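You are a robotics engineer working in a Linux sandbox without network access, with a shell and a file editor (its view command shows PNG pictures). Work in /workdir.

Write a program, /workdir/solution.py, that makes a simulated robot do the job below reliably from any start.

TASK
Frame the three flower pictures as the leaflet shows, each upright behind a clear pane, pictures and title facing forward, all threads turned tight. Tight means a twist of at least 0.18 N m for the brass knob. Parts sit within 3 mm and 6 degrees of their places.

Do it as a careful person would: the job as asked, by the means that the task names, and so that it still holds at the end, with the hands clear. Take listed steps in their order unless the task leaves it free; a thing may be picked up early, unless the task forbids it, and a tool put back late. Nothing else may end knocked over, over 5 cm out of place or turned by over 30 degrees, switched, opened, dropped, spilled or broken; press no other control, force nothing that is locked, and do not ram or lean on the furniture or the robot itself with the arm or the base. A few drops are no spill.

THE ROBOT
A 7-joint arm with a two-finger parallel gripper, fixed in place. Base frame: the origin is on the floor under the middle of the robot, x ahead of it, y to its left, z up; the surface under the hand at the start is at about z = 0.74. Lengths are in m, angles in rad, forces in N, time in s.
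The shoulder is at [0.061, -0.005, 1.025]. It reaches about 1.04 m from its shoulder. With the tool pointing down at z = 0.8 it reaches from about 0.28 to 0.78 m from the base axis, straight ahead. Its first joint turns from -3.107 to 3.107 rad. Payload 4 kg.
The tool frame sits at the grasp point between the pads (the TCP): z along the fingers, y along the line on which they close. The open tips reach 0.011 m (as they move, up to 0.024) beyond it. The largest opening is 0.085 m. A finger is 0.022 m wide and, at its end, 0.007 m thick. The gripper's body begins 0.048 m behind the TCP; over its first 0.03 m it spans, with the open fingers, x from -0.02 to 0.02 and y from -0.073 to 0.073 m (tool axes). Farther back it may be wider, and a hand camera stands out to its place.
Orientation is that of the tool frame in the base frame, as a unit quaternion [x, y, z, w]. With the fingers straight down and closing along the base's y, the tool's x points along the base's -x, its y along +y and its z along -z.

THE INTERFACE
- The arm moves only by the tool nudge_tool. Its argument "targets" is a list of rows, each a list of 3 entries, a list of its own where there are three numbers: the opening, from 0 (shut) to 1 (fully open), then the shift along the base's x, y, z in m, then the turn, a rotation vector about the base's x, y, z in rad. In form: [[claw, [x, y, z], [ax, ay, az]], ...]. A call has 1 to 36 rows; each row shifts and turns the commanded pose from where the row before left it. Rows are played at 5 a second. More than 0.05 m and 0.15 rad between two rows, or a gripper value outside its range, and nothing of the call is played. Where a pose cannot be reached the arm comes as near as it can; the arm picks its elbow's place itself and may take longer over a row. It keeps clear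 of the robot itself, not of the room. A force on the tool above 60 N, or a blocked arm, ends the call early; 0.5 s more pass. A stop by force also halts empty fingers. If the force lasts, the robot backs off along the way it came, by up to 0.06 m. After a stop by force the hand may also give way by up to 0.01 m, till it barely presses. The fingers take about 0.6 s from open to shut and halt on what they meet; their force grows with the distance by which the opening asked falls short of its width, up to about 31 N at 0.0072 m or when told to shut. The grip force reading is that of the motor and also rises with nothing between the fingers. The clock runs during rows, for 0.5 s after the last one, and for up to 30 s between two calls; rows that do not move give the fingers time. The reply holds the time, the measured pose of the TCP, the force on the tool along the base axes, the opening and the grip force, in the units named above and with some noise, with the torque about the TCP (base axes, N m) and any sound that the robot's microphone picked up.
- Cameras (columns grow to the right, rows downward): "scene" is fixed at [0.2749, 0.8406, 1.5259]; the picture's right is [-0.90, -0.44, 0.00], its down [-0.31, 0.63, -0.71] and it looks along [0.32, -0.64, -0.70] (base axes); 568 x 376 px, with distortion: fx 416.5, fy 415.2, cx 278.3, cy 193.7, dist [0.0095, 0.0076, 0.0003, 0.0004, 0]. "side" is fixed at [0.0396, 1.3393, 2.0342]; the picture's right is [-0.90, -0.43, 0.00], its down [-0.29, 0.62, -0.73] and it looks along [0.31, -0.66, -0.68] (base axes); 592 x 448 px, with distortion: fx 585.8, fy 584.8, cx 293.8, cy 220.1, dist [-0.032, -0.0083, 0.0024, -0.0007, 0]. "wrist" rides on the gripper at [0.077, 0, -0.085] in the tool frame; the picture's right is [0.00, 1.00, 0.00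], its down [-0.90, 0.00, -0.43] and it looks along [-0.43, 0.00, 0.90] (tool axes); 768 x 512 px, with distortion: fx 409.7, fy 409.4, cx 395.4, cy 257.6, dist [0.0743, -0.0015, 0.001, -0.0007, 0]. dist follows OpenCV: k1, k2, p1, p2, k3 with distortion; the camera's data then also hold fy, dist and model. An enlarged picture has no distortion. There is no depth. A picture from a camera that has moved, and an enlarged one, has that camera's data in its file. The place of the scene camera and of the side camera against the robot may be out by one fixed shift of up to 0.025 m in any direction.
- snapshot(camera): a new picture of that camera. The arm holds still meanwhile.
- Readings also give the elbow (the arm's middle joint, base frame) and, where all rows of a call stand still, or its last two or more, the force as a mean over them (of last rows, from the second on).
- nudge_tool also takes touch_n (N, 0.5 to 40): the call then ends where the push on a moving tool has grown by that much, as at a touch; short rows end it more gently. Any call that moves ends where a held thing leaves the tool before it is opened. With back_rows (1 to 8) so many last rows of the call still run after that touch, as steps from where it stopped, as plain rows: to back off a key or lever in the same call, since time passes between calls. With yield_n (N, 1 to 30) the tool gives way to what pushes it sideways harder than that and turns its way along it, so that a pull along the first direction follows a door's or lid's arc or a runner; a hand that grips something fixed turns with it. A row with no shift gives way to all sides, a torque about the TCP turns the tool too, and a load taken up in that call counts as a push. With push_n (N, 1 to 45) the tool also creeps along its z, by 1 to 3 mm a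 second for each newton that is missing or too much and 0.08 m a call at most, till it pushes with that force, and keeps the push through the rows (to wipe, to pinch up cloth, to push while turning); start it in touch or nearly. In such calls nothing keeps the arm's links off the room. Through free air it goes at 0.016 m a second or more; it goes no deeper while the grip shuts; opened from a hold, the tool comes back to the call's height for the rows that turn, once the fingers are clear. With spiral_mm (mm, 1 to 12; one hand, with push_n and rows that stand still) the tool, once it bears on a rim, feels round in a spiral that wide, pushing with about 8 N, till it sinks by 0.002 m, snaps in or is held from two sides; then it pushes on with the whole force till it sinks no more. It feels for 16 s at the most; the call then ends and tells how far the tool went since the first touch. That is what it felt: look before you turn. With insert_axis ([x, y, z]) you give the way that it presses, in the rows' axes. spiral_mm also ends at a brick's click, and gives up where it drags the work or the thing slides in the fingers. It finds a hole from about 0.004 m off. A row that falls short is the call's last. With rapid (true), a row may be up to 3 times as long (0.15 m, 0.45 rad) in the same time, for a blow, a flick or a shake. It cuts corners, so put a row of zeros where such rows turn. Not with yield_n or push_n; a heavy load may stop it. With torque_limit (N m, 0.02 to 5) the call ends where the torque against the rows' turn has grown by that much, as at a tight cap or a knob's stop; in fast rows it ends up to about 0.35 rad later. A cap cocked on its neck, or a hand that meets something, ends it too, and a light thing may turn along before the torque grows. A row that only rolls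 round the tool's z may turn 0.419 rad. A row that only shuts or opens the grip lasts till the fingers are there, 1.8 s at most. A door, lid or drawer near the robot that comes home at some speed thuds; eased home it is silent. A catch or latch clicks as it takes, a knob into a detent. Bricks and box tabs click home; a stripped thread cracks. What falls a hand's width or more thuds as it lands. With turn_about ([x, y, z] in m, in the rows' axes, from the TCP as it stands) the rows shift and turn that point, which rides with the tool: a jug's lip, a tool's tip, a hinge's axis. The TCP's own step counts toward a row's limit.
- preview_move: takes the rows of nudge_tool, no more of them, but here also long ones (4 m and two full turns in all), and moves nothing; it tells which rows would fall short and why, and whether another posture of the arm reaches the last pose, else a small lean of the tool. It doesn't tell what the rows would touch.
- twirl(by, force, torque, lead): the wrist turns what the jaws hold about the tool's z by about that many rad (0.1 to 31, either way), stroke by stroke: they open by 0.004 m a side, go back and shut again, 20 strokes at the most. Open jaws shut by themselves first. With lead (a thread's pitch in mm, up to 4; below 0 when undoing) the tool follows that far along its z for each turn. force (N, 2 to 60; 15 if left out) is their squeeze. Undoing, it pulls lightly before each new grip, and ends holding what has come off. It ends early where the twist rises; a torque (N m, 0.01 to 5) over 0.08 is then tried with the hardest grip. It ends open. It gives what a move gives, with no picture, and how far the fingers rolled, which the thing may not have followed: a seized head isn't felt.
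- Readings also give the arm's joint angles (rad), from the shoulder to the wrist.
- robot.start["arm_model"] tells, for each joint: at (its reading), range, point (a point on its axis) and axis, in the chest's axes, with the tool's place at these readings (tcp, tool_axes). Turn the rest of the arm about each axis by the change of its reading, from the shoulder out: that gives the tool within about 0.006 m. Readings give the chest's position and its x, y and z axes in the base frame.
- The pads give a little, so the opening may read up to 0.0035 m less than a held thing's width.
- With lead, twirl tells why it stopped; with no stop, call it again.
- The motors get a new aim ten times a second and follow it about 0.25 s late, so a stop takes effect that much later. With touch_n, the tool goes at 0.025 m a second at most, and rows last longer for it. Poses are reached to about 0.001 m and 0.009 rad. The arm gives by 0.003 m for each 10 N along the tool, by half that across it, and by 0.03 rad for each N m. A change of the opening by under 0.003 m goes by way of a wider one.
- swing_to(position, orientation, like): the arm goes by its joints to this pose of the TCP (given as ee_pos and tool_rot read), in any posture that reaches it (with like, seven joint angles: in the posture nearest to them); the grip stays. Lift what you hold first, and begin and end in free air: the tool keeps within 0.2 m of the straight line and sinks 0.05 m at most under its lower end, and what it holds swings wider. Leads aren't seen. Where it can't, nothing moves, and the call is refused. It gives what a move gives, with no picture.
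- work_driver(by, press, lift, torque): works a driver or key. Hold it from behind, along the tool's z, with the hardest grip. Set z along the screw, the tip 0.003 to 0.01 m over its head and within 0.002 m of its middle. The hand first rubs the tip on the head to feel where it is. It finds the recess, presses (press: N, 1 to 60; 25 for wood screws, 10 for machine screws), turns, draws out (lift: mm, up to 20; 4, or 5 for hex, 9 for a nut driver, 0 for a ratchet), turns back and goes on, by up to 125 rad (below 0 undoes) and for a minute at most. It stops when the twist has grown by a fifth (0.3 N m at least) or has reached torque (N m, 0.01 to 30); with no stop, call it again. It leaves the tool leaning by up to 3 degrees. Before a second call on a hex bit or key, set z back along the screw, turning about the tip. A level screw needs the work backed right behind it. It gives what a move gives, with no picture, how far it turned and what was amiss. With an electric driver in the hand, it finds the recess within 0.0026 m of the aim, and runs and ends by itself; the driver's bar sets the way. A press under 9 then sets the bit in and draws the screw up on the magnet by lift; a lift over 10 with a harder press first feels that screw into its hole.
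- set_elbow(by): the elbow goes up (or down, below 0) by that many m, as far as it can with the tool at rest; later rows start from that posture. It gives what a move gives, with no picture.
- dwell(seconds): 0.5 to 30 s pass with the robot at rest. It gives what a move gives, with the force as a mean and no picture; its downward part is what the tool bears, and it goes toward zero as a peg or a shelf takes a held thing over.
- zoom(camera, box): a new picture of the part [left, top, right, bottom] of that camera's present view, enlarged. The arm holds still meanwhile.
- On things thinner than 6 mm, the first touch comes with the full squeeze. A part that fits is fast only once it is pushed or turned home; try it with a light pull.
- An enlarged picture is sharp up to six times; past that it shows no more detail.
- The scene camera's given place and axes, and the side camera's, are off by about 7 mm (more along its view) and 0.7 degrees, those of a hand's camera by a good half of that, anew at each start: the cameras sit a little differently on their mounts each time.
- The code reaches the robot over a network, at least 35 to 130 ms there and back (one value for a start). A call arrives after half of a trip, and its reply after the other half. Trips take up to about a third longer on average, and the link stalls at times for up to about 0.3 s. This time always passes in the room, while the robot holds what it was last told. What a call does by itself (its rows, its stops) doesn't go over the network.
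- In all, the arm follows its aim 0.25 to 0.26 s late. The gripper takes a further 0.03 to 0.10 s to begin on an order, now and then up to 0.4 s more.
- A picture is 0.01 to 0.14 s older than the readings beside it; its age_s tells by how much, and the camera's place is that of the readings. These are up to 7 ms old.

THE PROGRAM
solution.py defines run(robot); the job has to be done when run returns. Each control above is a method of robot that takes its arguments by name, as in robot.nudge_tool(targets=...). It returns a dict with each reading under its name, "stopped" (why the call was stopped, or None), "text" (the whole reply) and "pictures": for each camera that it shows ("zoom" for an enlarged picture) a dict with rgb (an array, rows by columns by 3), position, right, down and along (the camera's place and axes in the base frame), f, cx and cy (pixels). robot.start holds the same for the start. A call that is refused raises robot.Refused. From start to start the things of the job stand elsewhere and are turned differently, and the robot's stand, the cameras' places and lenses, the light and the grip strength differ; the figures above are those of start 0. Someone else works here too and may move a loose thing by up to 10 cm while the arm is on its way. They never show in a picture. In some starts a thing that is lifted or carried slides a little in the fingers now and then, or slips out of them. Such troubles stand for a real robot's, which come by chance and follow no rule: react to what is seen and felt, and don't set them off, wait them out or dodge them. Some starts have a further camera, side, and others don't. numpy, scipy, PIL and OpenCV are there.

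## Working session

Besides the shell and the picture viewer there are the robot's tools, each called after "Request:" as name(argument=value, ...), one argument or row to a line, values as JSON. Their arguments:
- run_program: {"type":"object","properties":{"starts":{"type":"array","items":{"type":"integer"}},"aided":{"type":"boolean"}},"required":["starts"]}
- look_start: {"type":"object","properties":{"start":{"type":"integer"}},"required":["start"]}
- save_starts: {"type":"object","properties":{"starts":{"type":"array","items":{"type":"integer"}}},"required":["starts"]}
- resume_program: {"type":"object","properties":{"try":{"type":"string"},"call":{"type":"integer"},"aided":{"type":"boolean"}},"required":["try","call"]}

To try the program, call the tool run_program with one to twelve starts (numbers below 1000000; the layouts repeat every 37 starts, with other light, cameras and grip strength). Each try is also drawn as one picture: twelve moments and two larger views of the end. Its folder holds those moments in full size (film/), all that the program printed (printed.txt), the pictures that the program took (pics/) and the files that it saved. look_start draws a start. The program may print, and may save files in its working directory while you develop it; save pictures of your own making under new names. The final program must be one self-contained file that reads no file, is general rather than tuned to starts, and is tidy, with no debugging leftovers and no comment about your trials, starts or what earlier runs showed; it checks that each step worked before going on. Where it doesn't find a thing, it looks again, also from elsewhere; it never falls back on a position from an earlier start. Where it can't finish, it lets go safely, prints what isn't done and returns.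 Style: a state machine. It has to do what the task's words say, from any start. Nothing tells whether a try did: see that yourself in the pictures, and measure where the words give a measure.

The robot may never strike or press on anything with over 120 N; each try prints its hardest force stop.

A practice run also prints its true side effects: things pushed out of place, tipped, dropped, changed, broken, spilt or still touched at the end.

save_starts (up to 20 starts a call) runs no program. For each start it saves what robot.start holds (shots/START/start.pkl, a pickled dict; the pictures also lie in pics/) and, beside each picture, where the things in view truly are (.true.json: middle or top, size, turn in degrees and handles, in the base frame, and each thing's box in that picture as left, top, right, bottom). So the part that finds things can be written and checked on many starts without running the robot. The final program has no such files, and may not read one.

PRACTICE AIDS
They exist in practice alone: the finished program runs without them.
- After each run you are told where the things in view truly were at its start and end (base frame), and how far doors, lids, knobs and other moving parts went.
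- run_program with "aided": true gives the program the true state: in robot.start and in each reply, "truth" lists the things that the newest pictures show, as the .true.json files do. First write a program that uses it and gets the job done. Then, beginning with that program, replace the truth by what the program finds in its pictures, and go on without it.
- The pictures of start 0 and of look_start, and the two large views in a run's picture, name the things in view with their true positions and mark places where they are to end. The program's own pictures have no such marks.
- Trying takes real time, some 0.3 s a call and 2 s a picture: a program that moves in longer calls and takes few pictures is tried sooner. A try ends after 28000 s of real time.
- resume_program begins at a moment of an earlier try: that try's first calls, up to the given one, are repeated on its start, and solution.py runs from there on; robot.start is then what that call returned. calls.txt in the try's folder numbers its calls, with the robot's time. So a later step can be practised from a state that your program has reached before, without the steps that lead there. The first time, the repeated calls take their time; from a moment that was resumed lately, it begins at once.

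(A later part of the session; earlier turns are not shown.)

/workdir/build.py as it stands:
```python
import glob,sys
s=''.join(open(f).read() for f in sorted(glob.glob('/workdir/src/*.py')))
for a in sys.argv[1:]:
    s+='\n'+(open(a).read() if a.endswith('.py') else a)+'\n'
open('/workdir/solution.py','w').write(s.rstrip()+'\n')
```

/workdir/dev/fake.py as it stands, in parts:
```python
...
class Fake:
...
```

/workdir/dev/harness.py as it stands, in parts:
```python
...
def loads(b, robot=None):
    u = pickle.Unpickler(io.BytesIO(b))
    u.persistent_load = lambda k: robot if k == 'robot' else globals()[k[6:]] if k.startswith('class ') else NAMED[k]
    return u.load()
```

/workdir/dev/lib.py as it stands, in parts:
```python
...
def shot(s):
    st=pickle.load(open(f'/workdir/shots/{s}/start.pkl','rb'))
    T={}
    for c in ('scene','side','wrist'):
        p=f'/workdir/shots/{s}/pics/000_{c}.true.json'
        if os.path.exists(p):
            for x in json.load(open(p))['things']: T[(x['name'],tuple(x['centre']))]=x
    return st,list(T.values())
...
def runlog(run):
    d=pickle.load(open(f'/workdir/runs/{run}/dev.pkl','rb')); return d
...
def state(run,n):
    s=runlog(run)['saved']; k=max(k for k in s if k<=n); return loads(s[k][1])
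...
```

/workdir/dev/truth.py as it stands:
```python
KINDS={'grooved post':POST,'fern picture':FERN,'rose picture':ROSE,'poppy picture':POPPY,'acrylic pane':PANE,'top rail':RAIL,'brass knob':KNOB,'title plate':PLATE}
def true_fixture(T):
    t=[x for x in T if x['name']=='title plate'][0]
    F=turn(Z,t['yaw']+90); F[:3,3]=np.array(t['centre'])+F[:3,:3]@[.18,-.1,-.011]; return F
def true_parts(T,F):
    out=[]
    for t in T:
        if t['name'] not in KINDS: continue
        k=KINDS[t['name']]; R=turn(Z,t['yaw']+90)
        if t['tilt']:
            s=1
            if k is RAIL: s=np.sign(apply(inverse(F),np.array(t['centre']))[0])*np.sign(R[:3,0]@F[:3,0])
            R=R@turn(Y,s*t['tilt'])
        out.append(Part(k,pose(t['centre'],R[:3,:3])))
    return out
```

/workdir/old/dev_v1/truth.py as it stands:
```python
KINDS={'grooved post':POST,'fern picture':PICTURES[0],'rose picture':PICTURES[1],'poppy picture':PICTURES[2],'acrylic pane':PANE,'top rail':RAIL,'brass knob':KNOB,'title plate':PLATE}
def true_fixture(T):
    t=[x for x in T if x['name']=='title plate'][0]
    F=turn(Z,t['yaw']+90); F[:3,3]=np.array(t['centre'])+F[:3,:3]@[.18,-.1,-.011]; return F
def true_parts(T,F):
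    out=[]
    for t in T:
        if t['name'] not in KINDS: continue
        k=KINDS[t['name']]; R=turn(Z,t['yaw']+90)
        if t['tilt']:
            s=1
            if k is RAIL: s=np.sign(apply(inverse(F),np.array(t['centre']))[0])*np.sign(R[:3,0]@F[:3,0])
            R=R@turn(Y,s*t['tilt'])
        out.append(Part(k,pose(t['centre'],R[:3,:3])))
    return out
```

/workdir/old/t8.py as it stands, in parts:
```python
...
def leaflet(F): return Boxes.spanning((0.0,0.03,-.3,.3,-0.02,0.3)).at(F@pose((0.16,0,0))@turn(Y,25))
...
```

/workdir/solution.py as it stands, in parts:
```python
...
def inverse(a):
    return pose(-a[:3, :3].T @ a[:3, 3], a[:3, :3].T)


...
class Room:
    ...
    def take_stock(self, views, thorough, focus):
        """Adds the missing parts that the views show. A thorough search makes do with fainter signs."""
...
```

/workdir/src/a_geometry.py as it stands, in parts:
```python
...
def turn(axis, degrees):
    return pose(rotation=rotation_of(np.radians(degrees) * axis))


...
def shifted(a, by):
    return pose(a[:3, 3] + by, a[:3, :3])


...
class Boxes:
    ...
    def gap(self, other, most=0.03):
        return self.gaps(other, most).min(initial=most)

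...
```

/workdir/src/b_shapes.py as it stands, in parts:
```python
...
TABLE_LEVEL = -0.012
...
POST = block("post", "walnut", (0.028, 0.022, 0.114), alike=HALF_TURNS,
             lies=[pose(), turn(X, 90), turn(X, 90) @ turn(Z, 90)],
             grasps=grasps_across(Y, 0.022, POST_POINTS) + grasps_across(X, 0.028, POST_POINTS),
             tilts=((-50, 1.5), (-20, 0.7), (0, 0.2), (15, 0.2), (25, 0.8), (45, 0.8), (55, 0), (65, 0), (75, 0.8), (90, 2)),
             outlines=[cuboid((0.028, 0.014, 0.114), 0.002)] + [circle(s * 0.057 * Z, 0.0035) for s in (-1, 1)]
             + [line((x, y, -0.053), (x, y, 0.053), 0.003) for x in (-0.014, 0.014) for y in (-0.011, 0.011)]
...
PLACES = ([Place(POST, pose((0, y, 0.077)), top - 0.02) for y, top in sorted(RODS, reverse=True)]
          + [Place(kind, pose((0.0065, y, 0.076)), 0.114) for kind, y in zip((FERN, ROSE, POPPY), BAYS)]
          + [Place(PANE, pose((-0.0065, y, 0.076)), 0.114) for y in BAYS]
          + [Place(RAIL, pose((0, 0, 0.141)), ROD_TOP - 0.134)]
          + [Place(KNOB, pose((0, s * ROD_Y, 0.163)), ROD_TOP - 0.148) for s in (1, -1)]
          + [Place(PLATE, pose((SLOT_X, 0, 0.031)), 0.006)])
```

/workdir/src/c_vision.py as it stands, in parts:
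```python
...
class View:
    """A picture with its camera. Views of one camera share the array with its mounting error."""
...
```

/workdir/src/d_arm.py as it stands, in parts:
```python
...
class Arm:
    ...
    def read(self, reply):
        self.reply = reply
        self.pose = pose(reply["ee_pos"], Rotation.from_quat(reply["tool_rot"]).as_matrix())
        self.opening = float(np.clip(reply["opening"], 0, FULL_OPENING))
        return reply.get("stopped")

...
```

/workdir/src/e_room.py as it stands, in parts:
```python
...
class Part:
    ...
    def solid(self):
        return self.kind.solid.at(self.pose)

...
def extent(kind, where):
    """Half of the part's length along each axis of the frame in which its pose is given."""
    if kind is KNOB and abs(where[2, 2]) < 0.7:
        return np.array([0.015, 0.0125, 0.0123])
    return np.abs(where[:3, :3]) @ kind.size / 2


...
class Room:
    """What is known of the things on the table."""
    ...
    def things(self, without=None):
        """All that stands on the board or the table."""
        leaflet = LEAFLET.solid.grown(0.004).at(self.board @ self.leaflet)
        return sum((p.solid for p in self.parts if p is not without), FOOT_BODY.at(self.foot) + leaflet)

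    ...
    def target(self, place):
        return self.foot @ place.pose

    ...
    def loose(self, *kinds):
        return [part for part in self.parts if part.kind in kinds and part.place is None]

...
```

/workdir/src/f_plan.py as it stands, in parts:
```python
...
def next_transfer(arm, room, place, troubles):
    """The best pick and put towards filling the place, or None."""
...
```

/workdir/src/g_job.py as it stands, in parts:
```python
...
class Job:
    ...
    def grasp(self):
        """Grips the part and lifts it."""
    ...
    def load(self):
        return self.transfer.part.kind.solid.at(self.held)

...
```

```bash
cd /workdir; sed -n 330,712p src/g_job.py
```

```text
            arm.grip(0.0 if arm.opening > t.grasp.width - 0.004 else arm.claw)
        note("gripped", arm.opening, arm.reply["grasp_force"], off(tool, arm.pose), arm.reply["wrist_force"])
        if not self.holding():
            arm.grip(t.grasp.opening)
            self.lose(*self.room.loose_near(t.part))
            arm.move(backed(tool, STANDOFF), step=0.025)
            raise Setback(f"the fingers missed the {t.part.kind.name}")

    def grasp(self):
        """Grips the part and lifts it."""
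        arm, t = self.arm, self.transfer
        self.take(t.pick)
        slip = inverse(arm.pose) @ t.pick
        self.held = twist(np.r_[slip[:3, 3] * (1, 0, 1), turn_between(pose(), slip) * Y]) @ inverse(t.grasp.tool)
        if t.grasp.press:
            arm.play([arm.row(0.004 * Z)])
        self.lift(self.hanging_free(arm.pose, LIFT))
        self.troubles.pop()
        return self.carry

    def holding(self):
        width = self.transfer.grasp.width
        return self.arm.claw == 0 and abs(self.arm.opening - width) < min(0.004, 0.6 * width)

    def check_hold(self):
        if not self.holding():
            raise Setback(f"the {self.transfer.part.kind.name} slipped out of the fingers")

    @property
    def load(self):
        return self.transfer.part.kind.solid.at(self.held)

    def hanging_free(self, tool, least):
        """The pose, at least so far above this one, at which the held part hangs free."""
        obstacles = self.room.obstacles(self.transfer.part)
        poses = [shifted(tool, rise * Z) for rise in np.arange(least, 0.2, 0.004)]
        return next((above for above in poses if self.load.at(above).clear_of(obstacles, 0.008)), poses[0])

    def lift(self, tool):
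        """Raises the held part by feel. One that does not come is let go."""
        arm, t = self.arm, self.transfer
        if arm.feel(tool, 8) and self.holding():
            arm.grip(t.grasp.opening)
            self.foot_in_doubt = True
            raise Setback(f"the {t.part.kind.name} is stuck")
        self.check_hold()

    # Setting it in.

    def carry(self):
        t, room = self.transfer, self.room
        tool, self.misses, self.aside = t.target @ inverse(self.held), [], np.zeros(3)
        self.troubles.append(tool)
        if t.place and t.place not in room.tried:
            room.tried.append(t.place)
        self.arm.travel(self.hanging_free(tool, t.entry + 0.02), room.obstacles(t.part), self.load,
                        then=[shifted(tool, t.fall * Z)])
        return self.align

    def align(self):
        """Sees how the part sits in the fingers now, and brings it right over its opening."""
        arm, t = self.arm, self.transfer
        self.check_hold()
        held = self.seen_in_hand()
        if held is not self.held:
            moved = arm.pose[:3, :3] @ (apply(held, t.part.kind.lower_end) - self.end) * (1, 1, 0)
            self.misses = [miss + moved for miss in self.misses]
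            self.held, t.grasp = held, replace(t.grasp, tool=inverse(held), made=True)
            planner = Planner(arm, self.room, t.part, grasps=[t.grasp])
            falls = planner.endings(t.place)[2] if t.place else [t.fall] * planner.has_room(shifted(t.target, t.fall * Z), 0)
            if len(falls) == 0:
                raise Setback(f"the {t.part.kind.name} has slid too far in the fingers")
            t.fall = falls[0]
            arm.move(self.above(t.entry + 0.022), step=0.02)
        self.aside = self.next_aim()
        for stops in ((0.011, 0.005), (0.0035,), (0.0025,)):
            if arm.close_in(self.above(t.entry), Z, stops, self.end):
                return self.try_again
            note("over", *self.miss())
            if np.linalg.norm(self.offset()[:2]) < 0.0008 or not t.entry:
                break
        return self.insert

    def next_aim(self):
        """The first aim, from the middle of the opening, at which the part has not met the rim yet."""
        kind, closing = self.transfer.part.kind, self.arm.pose[:3, 1]
        step = 0.0045 if kind is RAIL else 0.0015
        for along, across in DITHER if len(self.misses) < MOST_MISSES else ():
            aim = step * (along * np.cross(Z, closing) + across * closing) * (1, 1, 0)
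            if all(np.linalg.norm(aim - miss) > 0.6 * step for miss in self.misses):
                return aim
        raise Setback(f"the {kind.name} does not go in")

    def seen_in_hand(self):
        """The held part's pose in the tool frame: the one known, unless the wrist camera clearly shows another."""
        arm, view = self.arm, self.arm.look()
        held, share = self.fit_held(view)
        if share > CLEARLY_SEEN and not self.misses and not self.differs(held):
            return self.held
        arm.move(shifted(arm.pose, self.room.foot[:3, :3] @ (-0.008, 0.008, 0.008)))
        view = arm.look().joined(view)
        held, share = self.fit_held(view)
        if share < CLEARLY_SEEN or self.misses:
            other, better = max(self.slides(view), key=lambda fit: fit[1])
            note("held?", better, off(self.held, other, self.held @ pose(self.transfer.part.kind.lower_end)))
            if better > share + (0.1 if self.misses else 0.2):
                held, share = other, better
        return held if share > (SEEN if self.misses else 0.7) and self.differs(held) else self.held

    def slides(self, view):
        """Fits of the held part that begin far from its known pose, but for those that would hide most of its edges."""
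        kind = self.transfer.part.kind
        aside = 0.006 if kind is POST else 0.003 if kind.stands else 0
        sink = 0.003 if kind is PLATE else 0.006

        def edges(held):
            where = view.tool @ held
            return view.sees(apply(where, kind.outline[:, :3]), view.hand + kind.solid.grown(-0.0004).at(where)).sum()

        for slide in itertools.product(np.unique((-aside, 0, aside)), [0], (sink, 0, -sink, -2 * sink), [0],
                                       np.linspace(-0.24, 0.24, 7), [0]):
            held, share = self.fit_held(view, slide)
            unlikely = bool(kind.stands) * 2 * max(angle(held, self.held) - 0.06, 0)    # a light sheet seldom pivots much
            yield held, share * (edges(held) > 0.6 * edges(self.held)) - unlikely

    def fit_held(self, view, slide=None):
        """Fits the held part, which may have given way to its weight: it sinks between the pads or pivots on them."""
        kind, up = self.transfer.part.kind, unit(self.held[:3, 2] * (1, 0, 1))
        pads = pose(0.015 * Z, np.column_stack([np.cross(Y, up), Y, up]))
        start = pads @ twist(np.zeros(6) if slide is None else slide) @ inverse(pads) @ self.held
        spread = [0.003 if kind is POST else 0.0006, 0.0004, 0.003, 0.004, 0.02 if kind.stands else 0.04, 0.005]
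        seen, share = self.room.fit(kind, view.tool @ start, [view], spread, [0.004, 0.003, 0.002, 0.001, 0.001],
                                    self.transfer.part, view.tool @ pads)
        note("held", len(view.layers), share, "end", off(view.tool @ self.held, seen, view.tool @ self.held @ pose(kind.lower_end)), self.arm.opening) if slide is None else 0
        return inverse(view.tool) @ seen, share

    def differs(self, held):
        """Whether a pose of the held part differs from the known one by more than the camera's view of it leaves in doubt."""
        t, change = self.transfer, inverse(self.held) @ held
        kind = t.part.kind
        doubt = 4 if kind is not RAIL and (not t.entry or kind.tilt_cost(t.grasp.tilt) > 0.7) else 1
        shift = np.linalg.norm((apply(change, kind.lower_end) - kind.lower_end) * (1, 1, 0.5))
        return shift > doubt * (0.001 if self.misses else 0.002) or np.hypot(*change[:2, 2]) > doubt * 0.035

    @property
    def end(self):
        """The held part's lower end in the tool frame."""
        return apply(self.held, self.transfer.part.kind.lower_end)

    def above(self, height):
        """The tool's pose with the held part so far above its target."""
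        return shifted(self.transfer.target, self.aside + height * Z) @ inverse(self.held)

    def offset(self):
        return apply(self.arm.pose, self.end) - apply(self.above(0), self.end)

    def lower(self, height, force, step):
        """Lowers the held part by feel to this height above its target; tells whether it met something."""
        met = self.arm.feel(self.above(height), force, step, self.end)
        note("lower", height, met, *self.miss())
        self.check_hold()
        return met

    def miss(self):
        return (self.offset() @ self.room.foot[:3, :3] * 1e3).round(1), (turn_between(self.above(0), self.arm.pose) * 1e3).round(), self.arm.reply["wrist_force"], self.arm.reply["torque"]

    def insert(self):
        """Lowers the part; the height at which it meets something tells whether it went in."""
        t = self.transfer
        if t.part.kind is KNOB and t.place:
            met, least_depth = self.lower(0.0, 3, 0.0015), 0.0017 - 0.0008 * len(self.misses)
            return self.start_thread if met and self.offset()[2] < t.entry - least_depth else self.try_again
        if t.part.kind in (RAIL, PLATE) and t.place:
            return self.work_in
        if t.entry < 0.02:
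            self.lower(t.fall - 0.003, 4, 0.0015)
            return self.release if self.offset()[2] < (t.entry / 2 or 0.009) + t.fall else self.try_again
        if self.lower(t.entry - 0.008, 5, 0.002):
            return self.try_again
        if self.lower(t.fall or 0.007, 10, 0.005):
            return self.release if self.offset()[2] < max(t.entry / 2, 0.016) else self.try_again
        if not t.fall:
            self.lower(-0.003, 5, 0.0015)
        return self.release

    def work_in(self):
        """Lowers the rail or the plate. Where it bears on a rod's tip or shoulder or on a rim, the hand feels round."""
        arm, height = self.arm, np.inf
        home, engaged = (0.002, 0.019) if self.transfer.part.kind is RAIL else (0.003, 0.003)
        self.lower(-0.003, 5, 0.002)
        while home < self.offset()[2] < height - 0.002:
            height = self.offset()[2]
            arm.play([arm.row()] * 2, push_n=6, spiral_mm=3.5 if height > 0.019 else 2, insert_axis=[0, 0, -1])
            note("spiral", *self.miss(), arm.reply["stopped"])
            if self.offset()[2] < height - 0.002:
                self.aside = self.aside + self.offset() * (1, 1, 0)
            self.lower(-0.003, 5, 0.002)
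        if self.offset()[2] <= home:
            return self.release
        return self.leave if self.offset()[2] < engaged else self.try_again

    def try_again(self):
        """Notes where the part has met the rim, and lifts it off."""
        t = self.transfer
        self.foot_in_doubt |= t.place is not None
        self.misses.append((self.aside + self.offset()) * (1, 1, 0))
        self.lift(self.above(max(t.entry + 0.02, self.offset()[2] + 0.01)))
        return self.align

    def let_go(self):
        arm, t = self.arm, self.transfer
        arm.grip(t.grasp.opening)
        t.part.pose, t.part.place, self.held = t.target, t.place, None
        arm.move(backed(arm.pose, STANDOFF), step=0.025)

    def release(self):
        if topples(self.transfer.part.kind, self.transfer.target):
            return self.leave
        self.let_go()
        return self.verify

    def leave(self):
        """Lets go of a part that will settle by itself; where it has got to is then seen anew."""
        self.let_go()
        self.room.tumbled.add(self.transfer.part.kind)
        self.lose(self.transfer.part)
        return self.choose

    def verify(self):
        """Sees whether the part sits where it was put, and whether the foot has stayed."""
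        room, t, view = self.room, self.transfer, self.arm.look()
        seen, share = room.fit_upright(t.part.kind, t.target, [view], t.part)
        foot, foot_share = room.fit_foot([view])
        note("put", share, off(t.target, seen), "foot", foot_share, off(room.foot, foot), room.slide_to(foot))
        self.foot_in_doubt |= t.place is not None and (room.slide_to(foot) > 0.0015 or foot_share < 0.4)
        error = (seen - t.target)[:3, 3] * (1, 1, 1 if t.place and t.part.kind is not KNOB else 0.5)
        if share < (0.65 if t.place and t.part.kind.stands else 0.5) or np.linalg.norm(error) > 0.003:
            self.lose(t.part)
            raise Setback(f"the {t.part.kind.name} is not where it was put")
        self.troubles.pop()
        return self.read_front if t.part.unread else self.choose

    def read_front(self):
        """Looks at the front of a sheet that has been turned over, to tell which way up it is."""
        room, part, views = self.room, self.transfer.part, []
        part.pose = max(part.pose, part.pose @ turn(X, 180), key=lambda where: where[2, 2])
        if room.faces_away(part.pose):
            return self.choose
        for view in self.looks_at(room.level(part.pose), ROUND_LOOKS):
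            views.append(view)
            match, turned = room.front(part.kind, part.pose, [view])
            note("read", match, turned[2, :3])
            if match > READ:
                part.pose, part.unread = turned, False
                return self.choose
        self.lose(part)
        self.views = views
        return self.choose

    # Turning a knob.

    def start_thread(self):
        """Gives the knob its first turn and tries whether the thread has taken it."""
        arm, t = self.arm, self.transfer
        self.thread, before = Thread(arm, t.target, THREAD_START), arm.wrist_angle
        self.thread.turn_down()
        if self.thread.has_taken():
            t.part.pose, t.part.place, self.held = t.target, t.place, None
            return self.screw
        arm.grip(0.0)
        arm.roll(arm.wrist_angle - before)
        return self.try_again

    def screw(self):
        """One long stroke with a light grip, which cannot harm the thread."""
        self.thread.wind_back(Thread.SWEEP)
        stopped = self.thread.turn_down()
        return self.tighten if stopped or self.thread.height < -0.0004 else self.screw

    def tighten(self):
        """One short stroke with the hardest grip. Where the pads slip early, each further stroke gains a little."""
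        twists = self.thread.twists
        twists.append(self.thread.tighten())
        if twists[-1] < 0.08 and len(twists) < MOST_STROKES:
            return self.screw
        if max(twists) < FIRM and sum(twist > ENOUGH for twist in twists) < 3 and len(twists) < MOST_STROKES:
            return self.tighten
        if max(twists) < TIGHT:
            self.faults.append(f"a knob took a twist of {max(twists):.2f} N m only")
        self.tight.append(self.transfer.place)
        return self.release

    def reach_for_knob(self):
        """Comes back to a knob that sits on its rod and is not tight yet."""
        arm, room, place = self.arm, self.room, self.open_places()[0]
        part, target = next(part for part in room.parts if part.place is place), room.target(place)
        indices = Planner(arm, room, part, self.troubles).endings(place)[0]
        if len(indices) == 0:
            raise Setback("there is no way to reach the knob")
        grasp = KNOB.grasps[indices[0]]
        self.transfer, arm.claw = Transfer(part, pose(), grasp, target, place, 0.0, 0.0), grasp.opening
        tool = shifted(target, 0.003 * Z) @ grasp.tool
        self.troubles.append(tool)
        arm.travel(backed(tool, STANDOFF), room.obstacles(), then=[tool])
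        seen, share = room.fit_upright(KNOB, shifted(target, 0.003 * Z), [arm.look()], part)
        height = np.clip(seen[2, 3] - target[2, 3], 0, 0.006) if share > SEEN else 0.003
        self.take(shifted(target, height * Z) @ grasp.tool)
        self.thread = Thread(arm, target, height)
        return self.screw

    # When a step has failed.

    def recover(self):
        """Puts down what is held, or gets the hand clear and looks again."""
        arm, t = self.arm, self.transfer
        if self.room is None or self.room.tint is None:
            return self.locate
        if self.held is not None and self.holding():
            return self.park
        if self.held is not None:
            t.part.pose, self.held = arm.pose @ self.held, None
            self.room.tumbled.add(t.part.kind)
            self.lose(*self.room.loose_near(t.part))
        self.foot_in_doubt |= arm.wary
        self.clear_hand()
        return self.choose

    def park(self):
        """Makes a free spot the held part's target."""
        t = self.transfer
        self.lift(self.hanging_free(self.arm.pose, 0.01))
        planner = Planner(self.arm, self.room, t.part, self.troubles, [replace(t.grasp, tool=inverse(self.held), made=True)])
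        (t.target, t.fall), t.place = planner.parking(t.part.pose @ t.alike), None
        return self.carry

    def clear_hand(self):
        """Opens the fingers if they are shut and takes the hand up out of the things."""
        arm = self.arm
        if arm.claw < arm.opening - 0.0005:
            arm.grip(min(FULL_OPENING, arm.opening + 0.016))
        if not hand(arm.opening).at(arm.pose).clear_of(self.room.obstacles(), 0.02):
            arm.play(arm.rows([backed(arm.pose, 0.05)]), touch_n=15)
        lowest = hand(arm.opening).at(arm.pose).corners()[..., 2].min() - self.room.board[2, 3]
        if lowest < 0.14:
            arm.play(arm.rows([shifted(arm.pose, (0.14 - lowest) * Z)]), touch_n=15)

    # The end.

    def inspect(self):
        """Looks at the finished frame from the front, with the hand well clear of it."""
        room, faults = self.room, list(self.faults)
        views = self.look_at(room.foot, FRAME_LOOKS)
        for part in room.parts:
            if part.kind in FRONTS:
                match, turned = room.front(part.kind, part.pose, views)
                note("inspect", part.kind.name, match)
                good = match > 0.5 and angle(turned, part.pose) < 1
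            else:
                seen, share = room.fit_upright(part.kind, part.pose, views, part)
                note("inspect", part.kind.name, share, off(part.pose, seen))
                good = part.kind is PANE or share > (0.6 if part.kind is PLATE else 0.4) and distance(seen, part.pose) < 0.003
            if not good and part.kind is PLATE:
                self.lose(part)
                raise Setback("the title plate is not in its slot")
            if not good:
                faults.append(f"the {part.kind.name} is not seen in its place")
        print("The frame is built" + (f", but {' and '.join(faults)}." if faults else "."))
        return None

    def give_up(self):
        """Sets down what is still held, lets go and tells what is left."""
        arm, room = self.arm, self.room
        if self.held is not None and self.holding():
            arm.play(arm.rows([shifted(arm.pose, (room.board[2, 3] - arm.pose[2, 3]) * Z)]), touch_n=4)
        if room:
            self.clear_hand()
        undone = ", ".join(place.kind.name for place in (self.open_places() if room else PLACES))
        print(f"Stopped: {self.reason}. Not done: {undone or 'the last look at the frame'}.")
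        return None


def run(robot):
    Job(robot).run()
```

```bash
cd /workdir; cat dev/lib.py | head -30; cat dev/k3.py | head -40; python -c "
import json
for t in json.load(open('shots/2016/pics/000_side.true.json')) if isinstance(json.load(open('shots/2016/pics/000_side.true.json')),list) else json.load(open('shots/2016/pics/000_side.true.json')).get('things'): print({k:v for k,v in t.items() if k!='box'})
" | cut -c1-220; sed -n 85,92p src/b_shapes.py; sed -n 174,183p src/b_shapes.py; ls runs | grep -c . ; ls runs/*/dev.pkl | tail -40 | tr '\n' ' '
```

```text
import glob,sys,json,os,pickle,time
for f in sorted(glob.glob('/workdir/src/*.py')): exec(compile(open(f).read(),f,'exec'))
np.set_printoptions(precision=3,suppress=True,linewidth=200)
def shot(s):
    st=pickle.load(open(f'/workdir/shots/{s}/start.pkl','rb'))
    T={}
    for c in ('scene','side','wrist'):
        p=f'/workdir/shots/{s}/pics/000_{c}.true.json'
        if os.path.exists(p):
            for x in json.load(open(p))['things']: T[(x['name'],tuple(x['centre']))]=x
    return st,list(T.values())
exec(open('/workdir/dev/truth.py').read())
exec(open('/workdir/dev/harness.py').read())
def runlog(run):
    d=pickle.load(open(f'/workdir/runs/{run}/dev.pkl','rb')); return d
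def tool_of(r): return pose(r['ee_pos'],Rotation.from_quat(r['tool_rot']).as_matrix())
def runviews(run,mount,cam='wrist'):
    """call number -> View"""
    d=runlog(run); fs=sorted((f for f in glob.glob(f'/workdir/runs/{run}/pics/*_{cam}.json') if not os.path.basename(f).startswith('000')),key=lambda f:int(os.path.basename(f).split('_')[0]))
    calls=[c for c in d['log'] if (c[1]=='snapshot' and c[2]['camera']==cam) or (cam=='zoom' and c[1]=='zoom')]; out={}
    for f,c in zip(fs[len(fs)-len(calls):],calls):
        j=json.load(open(f)); j['rgb']=cv2.imread(f[:-4]+'png')[...,::-1].copy(); r=[x[3] for x in d['log'] if x[0]<c[0] and 'ee_pos' in x[3]][-1]; t=tool_of(r)
        out[c[0]]=View(j,mount,float(np.clip(r['opening'],0,.085))); out[c[0]].ee=t; out[c[0]].reply=r; out[c[0]].truth=c[3].get('truth')
    if cam=='wrist':
        b=np.median([v.ee[:3,3]-(v.given@inverse(CAMERA))[:3,3] for v in out.values()],axis=0)
        for v in out.values(): v.given=shifted(v.given,b)
    return out
def state(run,n):
    s=runlog(run)['saved']; k=max(k for k in s if k<=n); return loads(s[k][1])
def draw(v,sh,F,sc=1,others=NO_BOXES,im=None,col=(0,255,0)):
def yaw_now(th):
    T=SPY.snapshot(camera='wrist').get('truth') or []
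    k=[t for t in T if 'knob' in t['name'] and t['centre'][2]>.88]
    return k[0]['yaw'] if k else None
_sw=Thread.swivel
def sw(self,by):
    tw=_sw(self,by)
    self.n=getattr(self,'n',0)+1
    if abs(by)>.1 or len(self.twists)<1 or (len(self.twists)<2 and max(self.twists)<.1): note('YAW',round(by,2),round(float(tw),2),yaw_now(self),self.arm.reply['grasp_force'],self.arm.opening*1e3)
    return tw
Thread.swivel=sw
_rel=Job.release
def release(self):
    if self.transfer.part.kind is KNOB and self.transfer.place:
        th,arm=self.thread,self.arm
        T=SPY.snapshot(camera='wrist').get('truth'); note([t for t in T if 'knob' in t['name'] and t['centre'][2]>.88])
        for rep in range(3):
            _sw(th,.3); arm.grip(0.0); tw=_sw(th,-.55); note('FAST',tw,yaw_now(th)); arm.grip(th.width+.012); _sw(th,.25)
        for rep in range(2):
            arm.roll(-.4); arm.grip(0.0); arm.roll(.8); note('ROLL',arm.reply['torque'],yaw_now(th)); arm.grip(th.width+.012); arm.roll(-.4)
        for rep in range(2):
            r=SPY.twirl(by=1.0,force=60,torque=.3,lead=1); arm.read(r); note('TWIRL',r['text'][-250:],yaw_now(th))
        arm.grip(0.0)
        for i in range(10):
            tw=_sw(th,.03); note('UNDO',tw,yaw_now(th))
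    return _rel(self)
Job.release=release
{'name': 'grooved post', 'centre': [0.412, 0.02, 0.766], 'size': [0.022, 0.028, 0.114], 'yaw': -90.0, 'tilt': 90, 'foot_top_z': [0.752, 0.78]}
{'name': 'grooved post', 'centre': [0.412, -0.035, 0.766], 'size': [0.022, 0.028, 0.114], 'yaw': -90.0, 'tilt': 90, 'foot_top_z': [0.752, 0.78]}
{'name': 'grooved post', 'centre': [0.412, -0.09, 0.766], 'size': [0.022, 0.028, 0.114], 'yaw': -90.0, 'tilt': 90, 'foot_top_z': [0.752, 0.78]}
{'name': 'grooved post', 'centre': [0.412, -0.145, 0.766], 'size': [0.022, 0.028, 0.114], 'yaw': -90.0, 'tilt': 90, 'foot_top_z': [0.752, 0.78]}
{'name': 'fern picture', 'centre': [0.495, 0.565, 0.808], 'size': [0.081, 0.003, 0.112], 'yaw': -90.0, 'tilt': 0, 'foot_top_z': [0.752, 0.864]}
{'name': 'acrylic pane', 'centre': [0.525, -0.065, 0.808], 'size': [0.081, 0.003, 0.112], 'yaw': -90.0, 'tilt': 0, 'foot_top_z': [0.752, 0.864]}
{'name': 'rose picture', 'centre': [0.385, 0.495, 0.808], 'size': [0.081, 0.003, 0.112], 'yaw': -90.0, 'tilt': 0, 'foot_top_z': [0.752, 0.864]}
{'name': 'acrylic pane', 'centre': [0.58, -0.065, 0.808], 'size': [0.081, 0.003, 0.112], 'yaw': -90.0, 'tilt': 0, 'foot_top_z': [0.752, 0.864]}
{'name': 'poppy picture', 'centre': [0.605, 0.485, 0.808], 'size': [0.081, 0.003, 0.112], 'yaw': -90.0, 'tilt': 0, 'foot_top_z': [0.752, 0.864]}
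{'name': 'acrylic pane', 'centre': [0.635, -0.065, 0.808], 'size': [0.081, 0.003, 0.112], 'yaw': -90.0, 'tilt': 0, 'foot_top_z': [0.752, 0.864]}
{'name': 'top rail', 'centre': [0.443, 0.38, 0.759], 'size': [0.324, 0.032, 0.014], 'yaw': -94.0, 'tilt': 0, 'foot_top_z': [0.752, 0.766]}
{'name': 'title plate', 'centre': [0.385, 0.325, 0.763], 'size': [0.07, 0.003, 0.022], 'yaw': -90.0, 'tilt': 0, 'foot_top_z': [0.752, 0.774]}
{'name': 'brass knob', 'centre': [0.441, 0.177, 0.767], 'size': [0.026, 0.026, 0.03], 'yaw': -48.0, 'tilt': 0, 'foot_top_z': [0.752, 0.782]}
{'name': 'brass knob', 'centre': [0.652, 0.009, 0.767], 'size': [0.026, 0.026, 0.03], 'yaw': 30.0, 'tilt': 0, 'foot_top_z': [0.752, 0.782]}
{'name': 'frame foot', 'centre': [0.557, 0.225, 0.831], 'size': [0.34, 0.084, 0.158], 'yaw': -90.0, 'tilt': 0, 'foot_top_z': [0.752, 0.91]}
{'name': 'framing board', 'centre': [0.505, 0.225, 0.753], 'size': [0.82, 0.34, 0.026], 'yaw': -90.0, 'tilt': 0, 'foot_top_z': [0.74, 0.766]}
FIXTURE = Shape(np.vstack([FOOT.outline, BOARD.outline]), FOOT.solid)

LEAFLET_SPAN = (0.0, 0.297, -0.21, 0.21)    # x runs up the page from the middle of its lower edge
LEAFLET_LEAN = pose((0, 0, -0.005)) @ turn(Y, -60)
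LEAFLET = Shape(rectangle(*LEAFLET_SPAN, 0, 0.01), Boxes.spanning((*LEAFLET_SPAN, -0.1, -0.001)))


# ---------------------------------------------------------------------------------- the parts


POST_POINTS = [(z * Z, cost) for z, cost in ((0.042, 0), (0.02, 0.3), (0, 0.5), (-0.02, 0.3), (-0.042, 0))]
POST = block("post", "walnut", (0.028, 0.022, 0.114), alike=HALF_TURNS,
             lies=[pose(), turn(X, 90), turn(X, 90) @ turn(Z, 90)],
             grasps=grasps_across(Y, 0.022, POST_POINTS) + grasps_across(X, 0.028, POST_POINTS),
             tilts=((-50, 1.5), (-20, 0.7), (0, 0.2), (15, 0.2), (25, 0.8), (45, 0.8), (55, 0), (65, 0), (75, 0.8), (90, 2)),
             outlines=[cuboid((0.028, 0.014, 0.114), 0.002)] + [circle(s * 0.057 * Z, 0.0035) for s in (-1, 1)]
             + [line((x, y, -0.053), (x, y, 0.053), 0.003) for x in (-0.014, 0.014) for y in (-0.011, 0.011)]
             + [line((x, y, -0.053), (x, y, 0.053), 0.006) for x in (-0.0085, -0.0045, 0.0045, 0.0085) for y in (-0.011, 0.011)])
171
runs/025_start23/dev.pkl runs/025_start24/dev.pkl runs/025_start4/dev.pkl runs/025_start9/dev.pkl runs/026_start26/dev.pkl runs/026_start27/dev.pkl runs/026_start28/dev.pkl runs/026_start29/dev.pkl runs/026_start30/dev.pkl runs/026_start31/dev.pkl runs/026_start32/dev.pkl runs/026_start33/dev.pkl runs/028_start53/dev.pkl runs/028_start57/dev.pkl runs/028_start60/dev.pkl runs/028_start65/dev.pkl runs/028_start67/dev.pkl runs/028_start69/dev.pkl runs/030_start52/dev.pkl runs/030_start53/dev.pkl runs/030_start65/dev.pkl runs/030_start69/dev.pkl runs/031_start52/dev.pkl runs/031_start53/dev.pkl runs/031_start65/dev.pkl runs/031_start69/dev.pkl runs/032_start74/dev.pkl runs/032_start76/dev.pkl runs/032_start79/dev.pkl runs/032_start81/dev.pkl runs/032_start85/dev.pkl runs/032_start87/dev.pkl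 runs/032_start91/dev.pkl runs/033_start60/dev.pkl runs/033_start87/dev.pkl runs/036_start343/dev.pkl runs/036_start36/dev.pkl runs/036_start41/dev.pkl runs/036_start59/dev.pkl runs/036_start66/dev.pkl 
```

```bash
cd /workdir; cat > /tmp/m.py <<'E'
import cv2,numpy as np,sys
d='runs/038_start2016/pics/'
ids=[294,317,338,363,384,410,432,457,478,499,529,550,571,592,611,632,661,682,702,723,745,766,787,807]
t=[]
for i in ids:
    im=cv2.resize(cv2.imread(d+f'{i}_wrist.png'),(320,213)); cv2.putText(im,str(i),(5,18),0,0.6,(0,0,255),2); t.append(im)
cv2.imwrite('/tmp/m.png',np.vstack([np.hstack(t[i:i+6]) for i in range(0,24,6)]))
E
python /tmp/m.py
```

```text
(no output)
```

View /tmp/m.png

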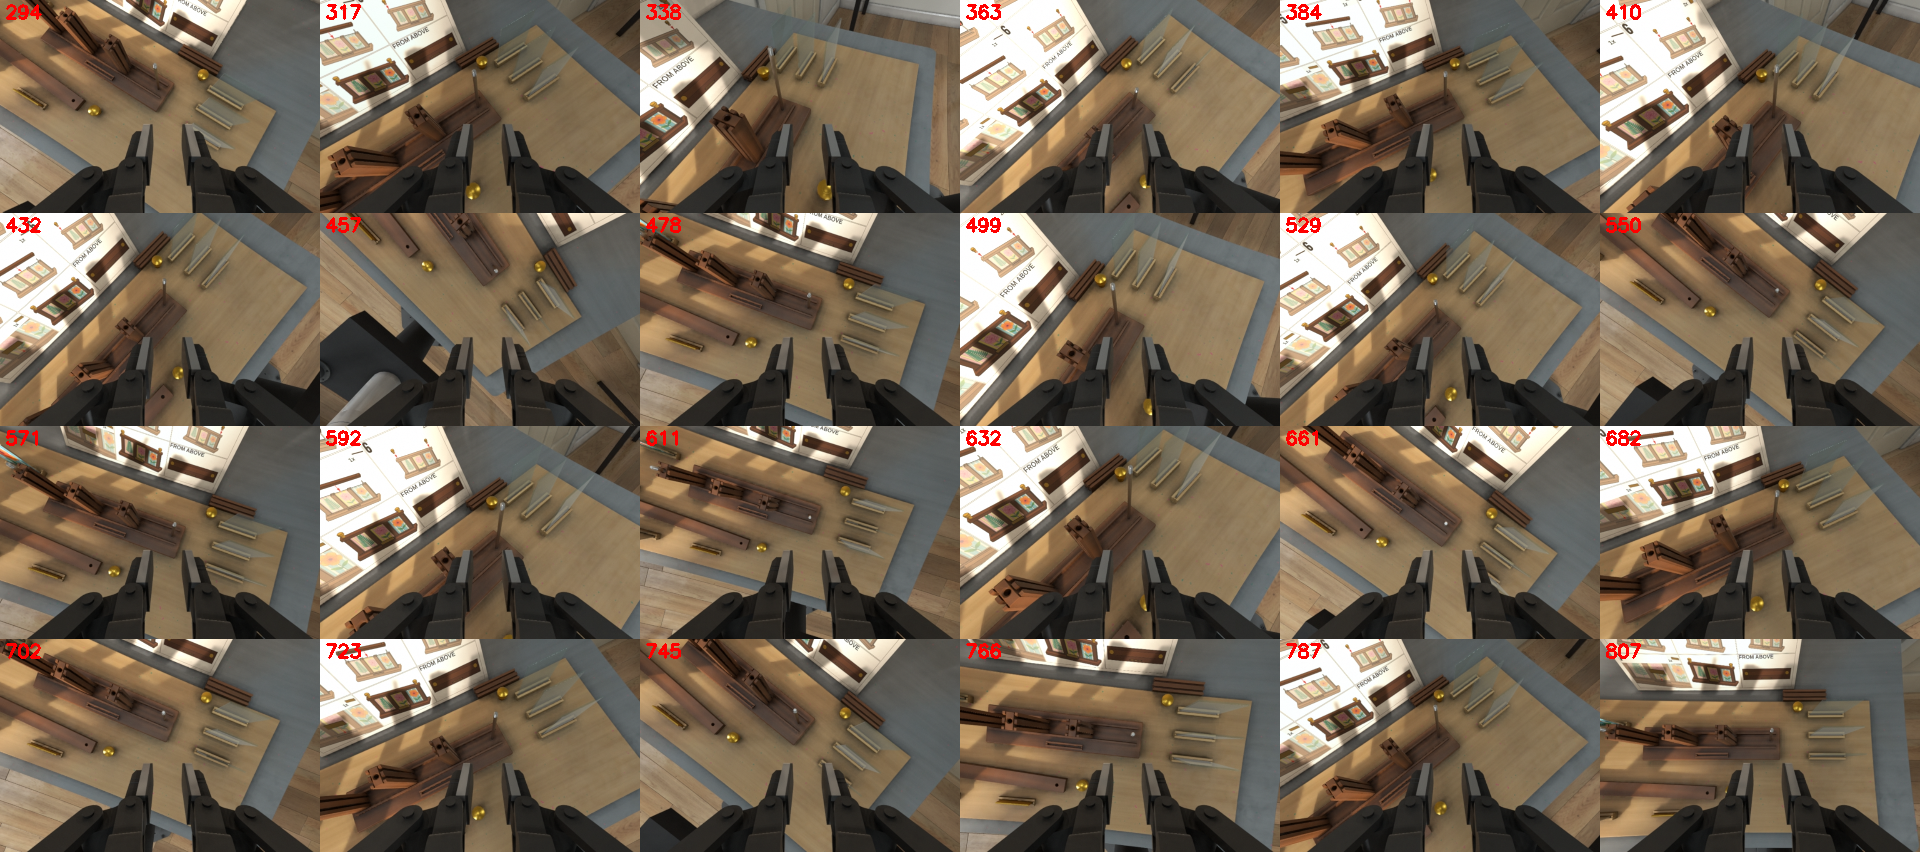

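```bash
cd /workdir; cat > dev/gap.py <<'E'
exec(open('/workdir/dev/lib.py').read()); exec(open('/workdir/dev/fake.py').read())
QUIET=1
LEAF=state('036_start41',200)['room'].leaflet
def setup(s,placed=3):
    st,T=shot(s); F=true_fixture(T); arm=Arm(Fake(st,T)); room=Room(F,LEAF); room.parts=true_parts(T,F); arm.hazard=room.hazard
    posts=room.loose(POST)
    for p,pl in zip(posts[:placed],PLACES): p.pose,p.place=room.target(pl),pl
    return arm,room,posts[-1]
def lay(room,x,y,lie=1,yaw=0):
    l=POST.lies[lie]; return room.board@shifted(turn(Z,yaw)@l,(x,y,TABLE_LEVEL+extent(POST,l)[2]))
E
cat > /tmp/g1.py <<'E'
exec(open('/workdir/dev/gap.py').read())
print(LEAF[:3,3],[state(r,200)['room'].leaflet[:3,3] for r in ('036_start59','036_start66','036_start343')])
arm,room,post=setup(2016)
for x in (0.1245,0.135,0.145,0.158):
    row=''; t0=time.time()
    for y in np.arange(-0.44,0.45,0.02):
        post.pose=lay(room,x,y)
        if post.solid.gap(room.things(post))<-0.004: row+='#'; continue
        t=next_transfer(arm,room,PLACES[3],[]); row+='.' if t is None else 'o' if np.isfinite(t.grasp.tilt) else 'a'
    print(x,row,round(time.time()-t0,1),flush=True)
E
timeout 200 python /tmp/g1.py; sed -n 1,58p src/b_shapes.py; grep -n "def strain" -A28 src/d_arm.py
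```

```text
[ 0.186  0.051 -0.005] [array([ 0.202, -0.018, -0.005]), array([ 0.193,  0.022, -0.005]), array([ 0.17 , -0.047, -0.005])]
0.1245 oooaaaaaaaaaaaaaaaaaaaaaaaaaaaaaaaaaaaaaaaaaa 47.6
0.135 oooaaaaaaaaaaaaaaaaaaaaaaaaaaaaaaaaaaaaaaaaaa 51.7
0.145 oooooooooooooooooooooooooooooooaaaaaaaaaaaaaa 35.2
0.158 oooooooooooooooooaaaaaaaaaaaaaaaaaaaaaaaaaaaa 32.5
# ---------------------------------------------------------------------------------- the hand

FULL_OPENING = 0.085
CAMERA = pose((0.0769, 0, -0.0845), np.column_stack([Y, unit(np.array([-0.902, 0, -0.431])),
                                                   unit(np.array([-0.431, 0, 0.902]))]))


def tip_reach(opening):
    """How far the finger tips stand beyond the TCP."""
    return np.sqrt(0.05715 ** 2 - (opening / 2 - 0.005) ** 2) - 0.0321


@functools.lru_cache(64)
def hand(opening, spare=0.0):
    """The gripper with its camera, in the tool frame, with room to spare round all but the finger tips."""
    tip, half, fingers, links = tip_reach(opening), opening / 2, [], []
    for s in (-1, 1):
        fingers += [(-0.011, 0.011, s * half, s * (half + 0.0075), tip - 0.038, tip),
                    (-0.009, 0.009, s * half, s * (half + 0.0135), tip - 0.040, tip - 0.007)]
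        links += [(-0.020, 0.020, s * (half + 0.001 + spare), s * (half + 0.034), tip - 0.070, tip - 0.036)]
    knuckle = 0.062 + 0.165 * opening
    return Boxes.spanning(*fingers) + Boxes.spanning(
        *links, (-0.020, 0.020, -knuckle, knuckle, -0.100, -0.047),
        (-0.038, 0.038, -0.038, 0.038, -0.260, -0.075),
        (-0.055, -0.031, -0.017, 0.017, -0.124, -0.084),
        (0.066, 0.099, -0.022, 0.022, -0.137, -0.087),
        (0.000, 0.079, -0.045, 0.045, -0.173, -0.137),
        (-0.055, 0.055, -0.055, 0.055, -0.370, -0.260)).grown(spare)


def finger_outline(opening):
    """The edges of the pads that the wrist camera sees, in the tool frame."""
    tip, half, lines = tip_reach(opening), opening / 2, []
    for s in (-1, 1):
        inner, outer = s * (half + 0.0015), s * (half + 0.0068)
        lines += [line((0.011, y, tip - 0.036), (0.011, y, tip - 0.008), 0.003) for y in (inner, outer)]
        lines += [line((x, inner + s * 0.001, z), (x, outer - s * 0.001, z), 0.0008)
                  for x, z in ((0.011, tip - 0.038), (0.0095, tip - 0.0015))]
        lines += [line((-0.011, s * half, tip - 0.02), (-0.011, s * half, tip - 0.006), 0.003),
                  line((-0.006, s * half, tip), (0.006, s * half, tip), 0.003)]
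    return np.vstack(lines)


# ---------------------------------------------------------------------------------- board, foot and leaflet

@dataclass(eq=False)
class Shape:
    outline: np.ndarray
    solid: Boxes


def stand_spans(stands, half_length, height):
    return [(x - 0.008, x + 0.008, y - half_length, y + half_length, 0, height) for x, y in stands]


def tops(spans):
    return np.vstack([rectangle(*span[:4], span[5]) for span in spans])

105:    def strain(self, tools):
106-        """For an array of poses: about 0 where they are easy, more near the arm's limits, endless beyond them."""
107-        wrist = tools[..., :3, 3] - self.hand_length * tools[..., :3, 2] - self.shoulder
108-        span, radius = np.linalg.norm(wrist, axis=-1), np.linalg.norm(wrist[..., :2], axis=-1)
109-        cosine = (span ** 2 + self.forearm ** 2 - self.upper_arm ** 2) / (2 * span * self.forearm)
110-        slope = (np.arctan2(wrist[..., 2], radius) - np.arccos(np.clip(cosine, -1, 1)))[..., None]
111-        outward = unit(wrist * (1, 1, 0))
112-        forearm = outward * np.cos(slope) + Z * np.sin(slope)
113-        bend = np.arccos(np.clip(np.sum(forearm * tools[..., :3, 2], -1), -1, 1))
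114-        roll = np.arccos(np.clip(np.sum(tools[..., :3, 0] * unit(outward + Z), -1), -1, 1))
115-        longest = self.upper_arm + self.forearm
116-        margin = np.min([(span - 0.262) / 0.05, (longest - 0.012 - span) / 0.03, (radius - 0.22) / 0.05,
117-                         (1.92 - bend) / 0.3], axis=0)
118-        return np.where(margin > 0, np.clip(1 - margin, 0, 1) + 0.8 * np.clip(roll - 1.5, 0, None), np.inf)
119-
120-    # Moves.
121-
122-    def rows(self, poses, step=0.045, swing=0.14):
123-        rows, before = [], self.pose
124-        for after in poses:
125-            shift, spin = after[:3, 3] - before[:3, 3], turn_between(before, after)
126-            count = int(max(1, np.ceil(np.linalg.norm(shift) / step), np.ceil(np.linalg.norm(spin) / swing)))
127-            rows += [self.row(shift / count, spin / count)] * count
128-            before = after
129-        return rows
130-
131-    def row(self, shift=(0, 0, 0), spin=(0, 0, 0)):
132-        return [float(np.clip(self.claw / FULL_OPENING, 0, 1)), [float(v) for v in shift], [float(v) for v in spin]]
133-
```

```bash
cd /workdir; python build.py dev/truth.py dev/harness.py LIMIT=600 dev/run2.py
```

```text
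(no output)
```

Request:
run_program(
  starts=[2016],
)

```text
start 2016: the program ran to its end; ended at 605 s after 335 calls; force stops 0; side effects: tf glass0 is still touched; picture: runs/040_start2016/film.png
truly, at the start (base frame, m): grooved post middle [0.412, 0.02, 0.766], turned -90.0 degrees; grooved post middle [0.412, -0.035, 0.766], turned -90.0 degrees; grooved post middle [0.412, -0.09, 0.766], turned -90.0 degrees; grooved post middle [0.412, -0.145, 0.766], turned -90.0 degrees; fern picture middle [0.495, 0.565, 0.808], turned -90.0 degrees; acrylic pane middle [0.525, -0.065, 0.808], turned -90.0 degrees; rose picture middle [0.385, 0.495, 0.808], turned -90.0 degrees; acrylic pane middle [0.58, -0.065, 0.808], turned -90.0 degrees; poppy picture middle [0.605, 0.485, 0.808], turned -90.0 degrees; acrylic pane middle [0.635, -0.065, 0.808], turned -90.0 degrees; top rail middle [0.443, 0.38, 0.759], turned -94.0 degrees; title plate middle [0.385, 0.325, 0.763], turned -90.0 degrees; brass knob middle [0.441, 0.177, 0.767], turned -48.0 degrees; brass knob middle [0.652, 0.009, 0.767], turned 30.0 degrees; frame foot middle [0.557, 0.225, 0.831], turned -90.0 degrees; framing board middle [0.505, 0.225, 0.753], turned -90.0 degrees
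truly, at the end (base frame, m): grooved post middle [0.565, 0.081, 0.829], turned -90.0 degrees; grooved post middle [0.565, 0.273, 0.829], turned -88.0 degrees; grooved post middle [0.565, 0.177, 0.829], turned -89.0 degrees; grooved post middle [0.565, 0.369, 0.829], turned -90.0 degrees; fern picture middle [0.571, 0.322, 0.828], turned -90.0 degrees; acrylic pane middle [0.526, -0.065, 0.838], turned -90.0 degrees; rose picture middle [0.572, 0.225, 0.828], turned -90.0 degrees; acrylic pane middle [0.558, 0.322, 0.828], turned -90.0 degrees; poppy picture middle [0.572, 0.128, 0.828], turned -90.0 degrees; acrylic pane middle [0.635, -0.065, 0.808], turned -90.0 degrees; top rail middle [0.443, 0.38, 0.759], turned -94.0 degrees; title plate middle [0.385, 0.325, 0.763], turned -90.0 degrees; brass knob middle [0.441, 0.177, 0.767], turned -48.0 degrees; brass knob middle [0.652, 0.009, 0.767], turned 30.0 degrees; frame foot middle [0.557, 0.225, 0.831], turned -90.0 degrees; framing board middle [0.505, 0.225, 0.753], turned -90.0 degrees
Setback: the fingers missed the post.
Setback: the post is not where it was.
```

```bash
cd /workdir; cp old/final_037.py solution.py; tail -2 runs/040_start2016/notes.txt; grep "==" runs/040_start2016/notes.txt | tail -1; uptime; grep -n "class View" -A32 src/c_vision.py; cat > /tmp/g2.py <<'E'
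exec(open('/workdir/dev/lib.py').read())
d=runlog('040_start2016')['saved']
ks=[k for k,(n,b) in d.items() if n=='choose']
for k in ks:
    S=loads(d[k][1])
    if sum(bool(p.place) for p in S['room'].parts)==3: break
arm,room=S['arm'],S['room']; print(k,room.leaflet[:3,3])
room.parts=[p for p in room.parts if p not in room.loose(POST)]
def V(i):
    f=f'/workdir/runs/038_start2016/pics/{i}_wrist.json'; j=json.load(open(f)); j['rgb']=cv2.imread(f[:-4]+'png')[...,::-1].copy(); return View(j,arm.mount,0.022)
base=list(room.parts)
for ids in ((208,211),(274,277),(787,790)):
    room.parts=list(base); t0=time.time()
    room.take_stock([V(i) for i in ids],False,None)
    for p in room.loose(POST):
        print(inverse(room.board)@p.pose); t=next_transfer(arm,room,PLACES[3],[]); print(t and (t.cost,t.grasp.tilt,t.grasp.play),time.time()-t0)
E
timeout 100 python /tmp/g2.py
```

```text
#333 t603 gripped 0.081 36.000 [-0.1 0.1 -0.5 | 3 -4 -6] [-0.3, -0.3, -0.5]
#334 t605 TIME LIMIT
#324 t587 == choose real 718 cpu 46 mem 277
 16:53:01 up  4:52,  0 users,  load average: 0.00, 0.04, 0.10
3:class View:
4-    """A picture with its camera. Views of one camera share the array with its mounting error."""
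5-
6-    def __init__(self, picture, mount, opening=None):
7-        self.rgb = np.asarray(picture["rgb"])
8-        self.log = cv2.GaussianBlur(np.log(self.rgb.astype(np.float32) + 12), (0, 0), 0.7)
9-        self.layers = [self.log]    # an edge counts where it shows in each of them
10-        self.given = pose(picture["position"], np.column_stack([picture[k] for k in ("right", "down", "along")]))
11-        self.focal = np.array([picture["f"], picture.get("fy", picture["f"])])
12-        self.centre = np.array([picture["cx"], picture["cy"]])
13-        self.dist = picture.get("dist", np.zeros(5))
14-        self.size = np.array(self.rgb.shape[1::-1])
15-        self.mount = mount
16-        self.opening = opening      # of the fingers in a picture of the wrist camera
17-
18-    @property
19-    def tool(self):
20-        return self.given @ inverse(CAMERA)
21-
22-    @property
23-    def hand(self):
24-        return NO_BOXES if self.opening is None else hand(self.opening, 0.002).grown(0.0003).at(self.tool)
25-
26-    @property
27-    def pose(self):
28-        return self.given @ twist(self.mount)
29-
30-    @property
31-    def eye(self):
32-        return self.pose[:3, 3]
33-
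34-    def pixels(self, local):
35-        """Where points given in the camera's frame show."""Traceback (most recent call last):
  File "/tmp/g2.py", line 7, in <module>
    arm,room=S['arm'],S['room']; print(k,room.leaflet[:3,3])
             ^
NameError: name 'S' is not defined
```

```bash
cd /workdir; sed -i "s/if n=='choose'/if n=='approach'/" /tmp/g2.py; timeout 80 python /tmp/g2.py
```

```text
191 [ 0.143 -0.002 -0.006]
 fronts []
 found post 0.700 [ 0.124 -0.052  0.001]
[[ 0.911  0.41   0.049  0.124]
 [ 0.072 -0.039 -0.997 -0.052]
 [-0.406  0.911 -0.065  0.001]
 [ 0.     0.     0.     1.   ]]
None 1.4650201797485352
 fronts []
 found post 0.980 [ 0.125 -0.163 -0.001]
[[-1.    -0.     0.007  0.125]
 [-0.007  0.    -1.    -0.163]
 [ 0.    -1.     0.    -0.001]
 [ 0.     0.     0.     1.   ]]
None 1.6568543910980225
 fronts []
 found post 0.730 [ 0.123 -0.213 -0.003]
[[ 0.817  0.576 -0.002  0.123]
 [-0.005  0.003 -1.    -0.213]
 [-0.576  0.817  0.005 -0.003]
 [ 0.     0.     0.     1.   ]]
None 1.428704023361206
```

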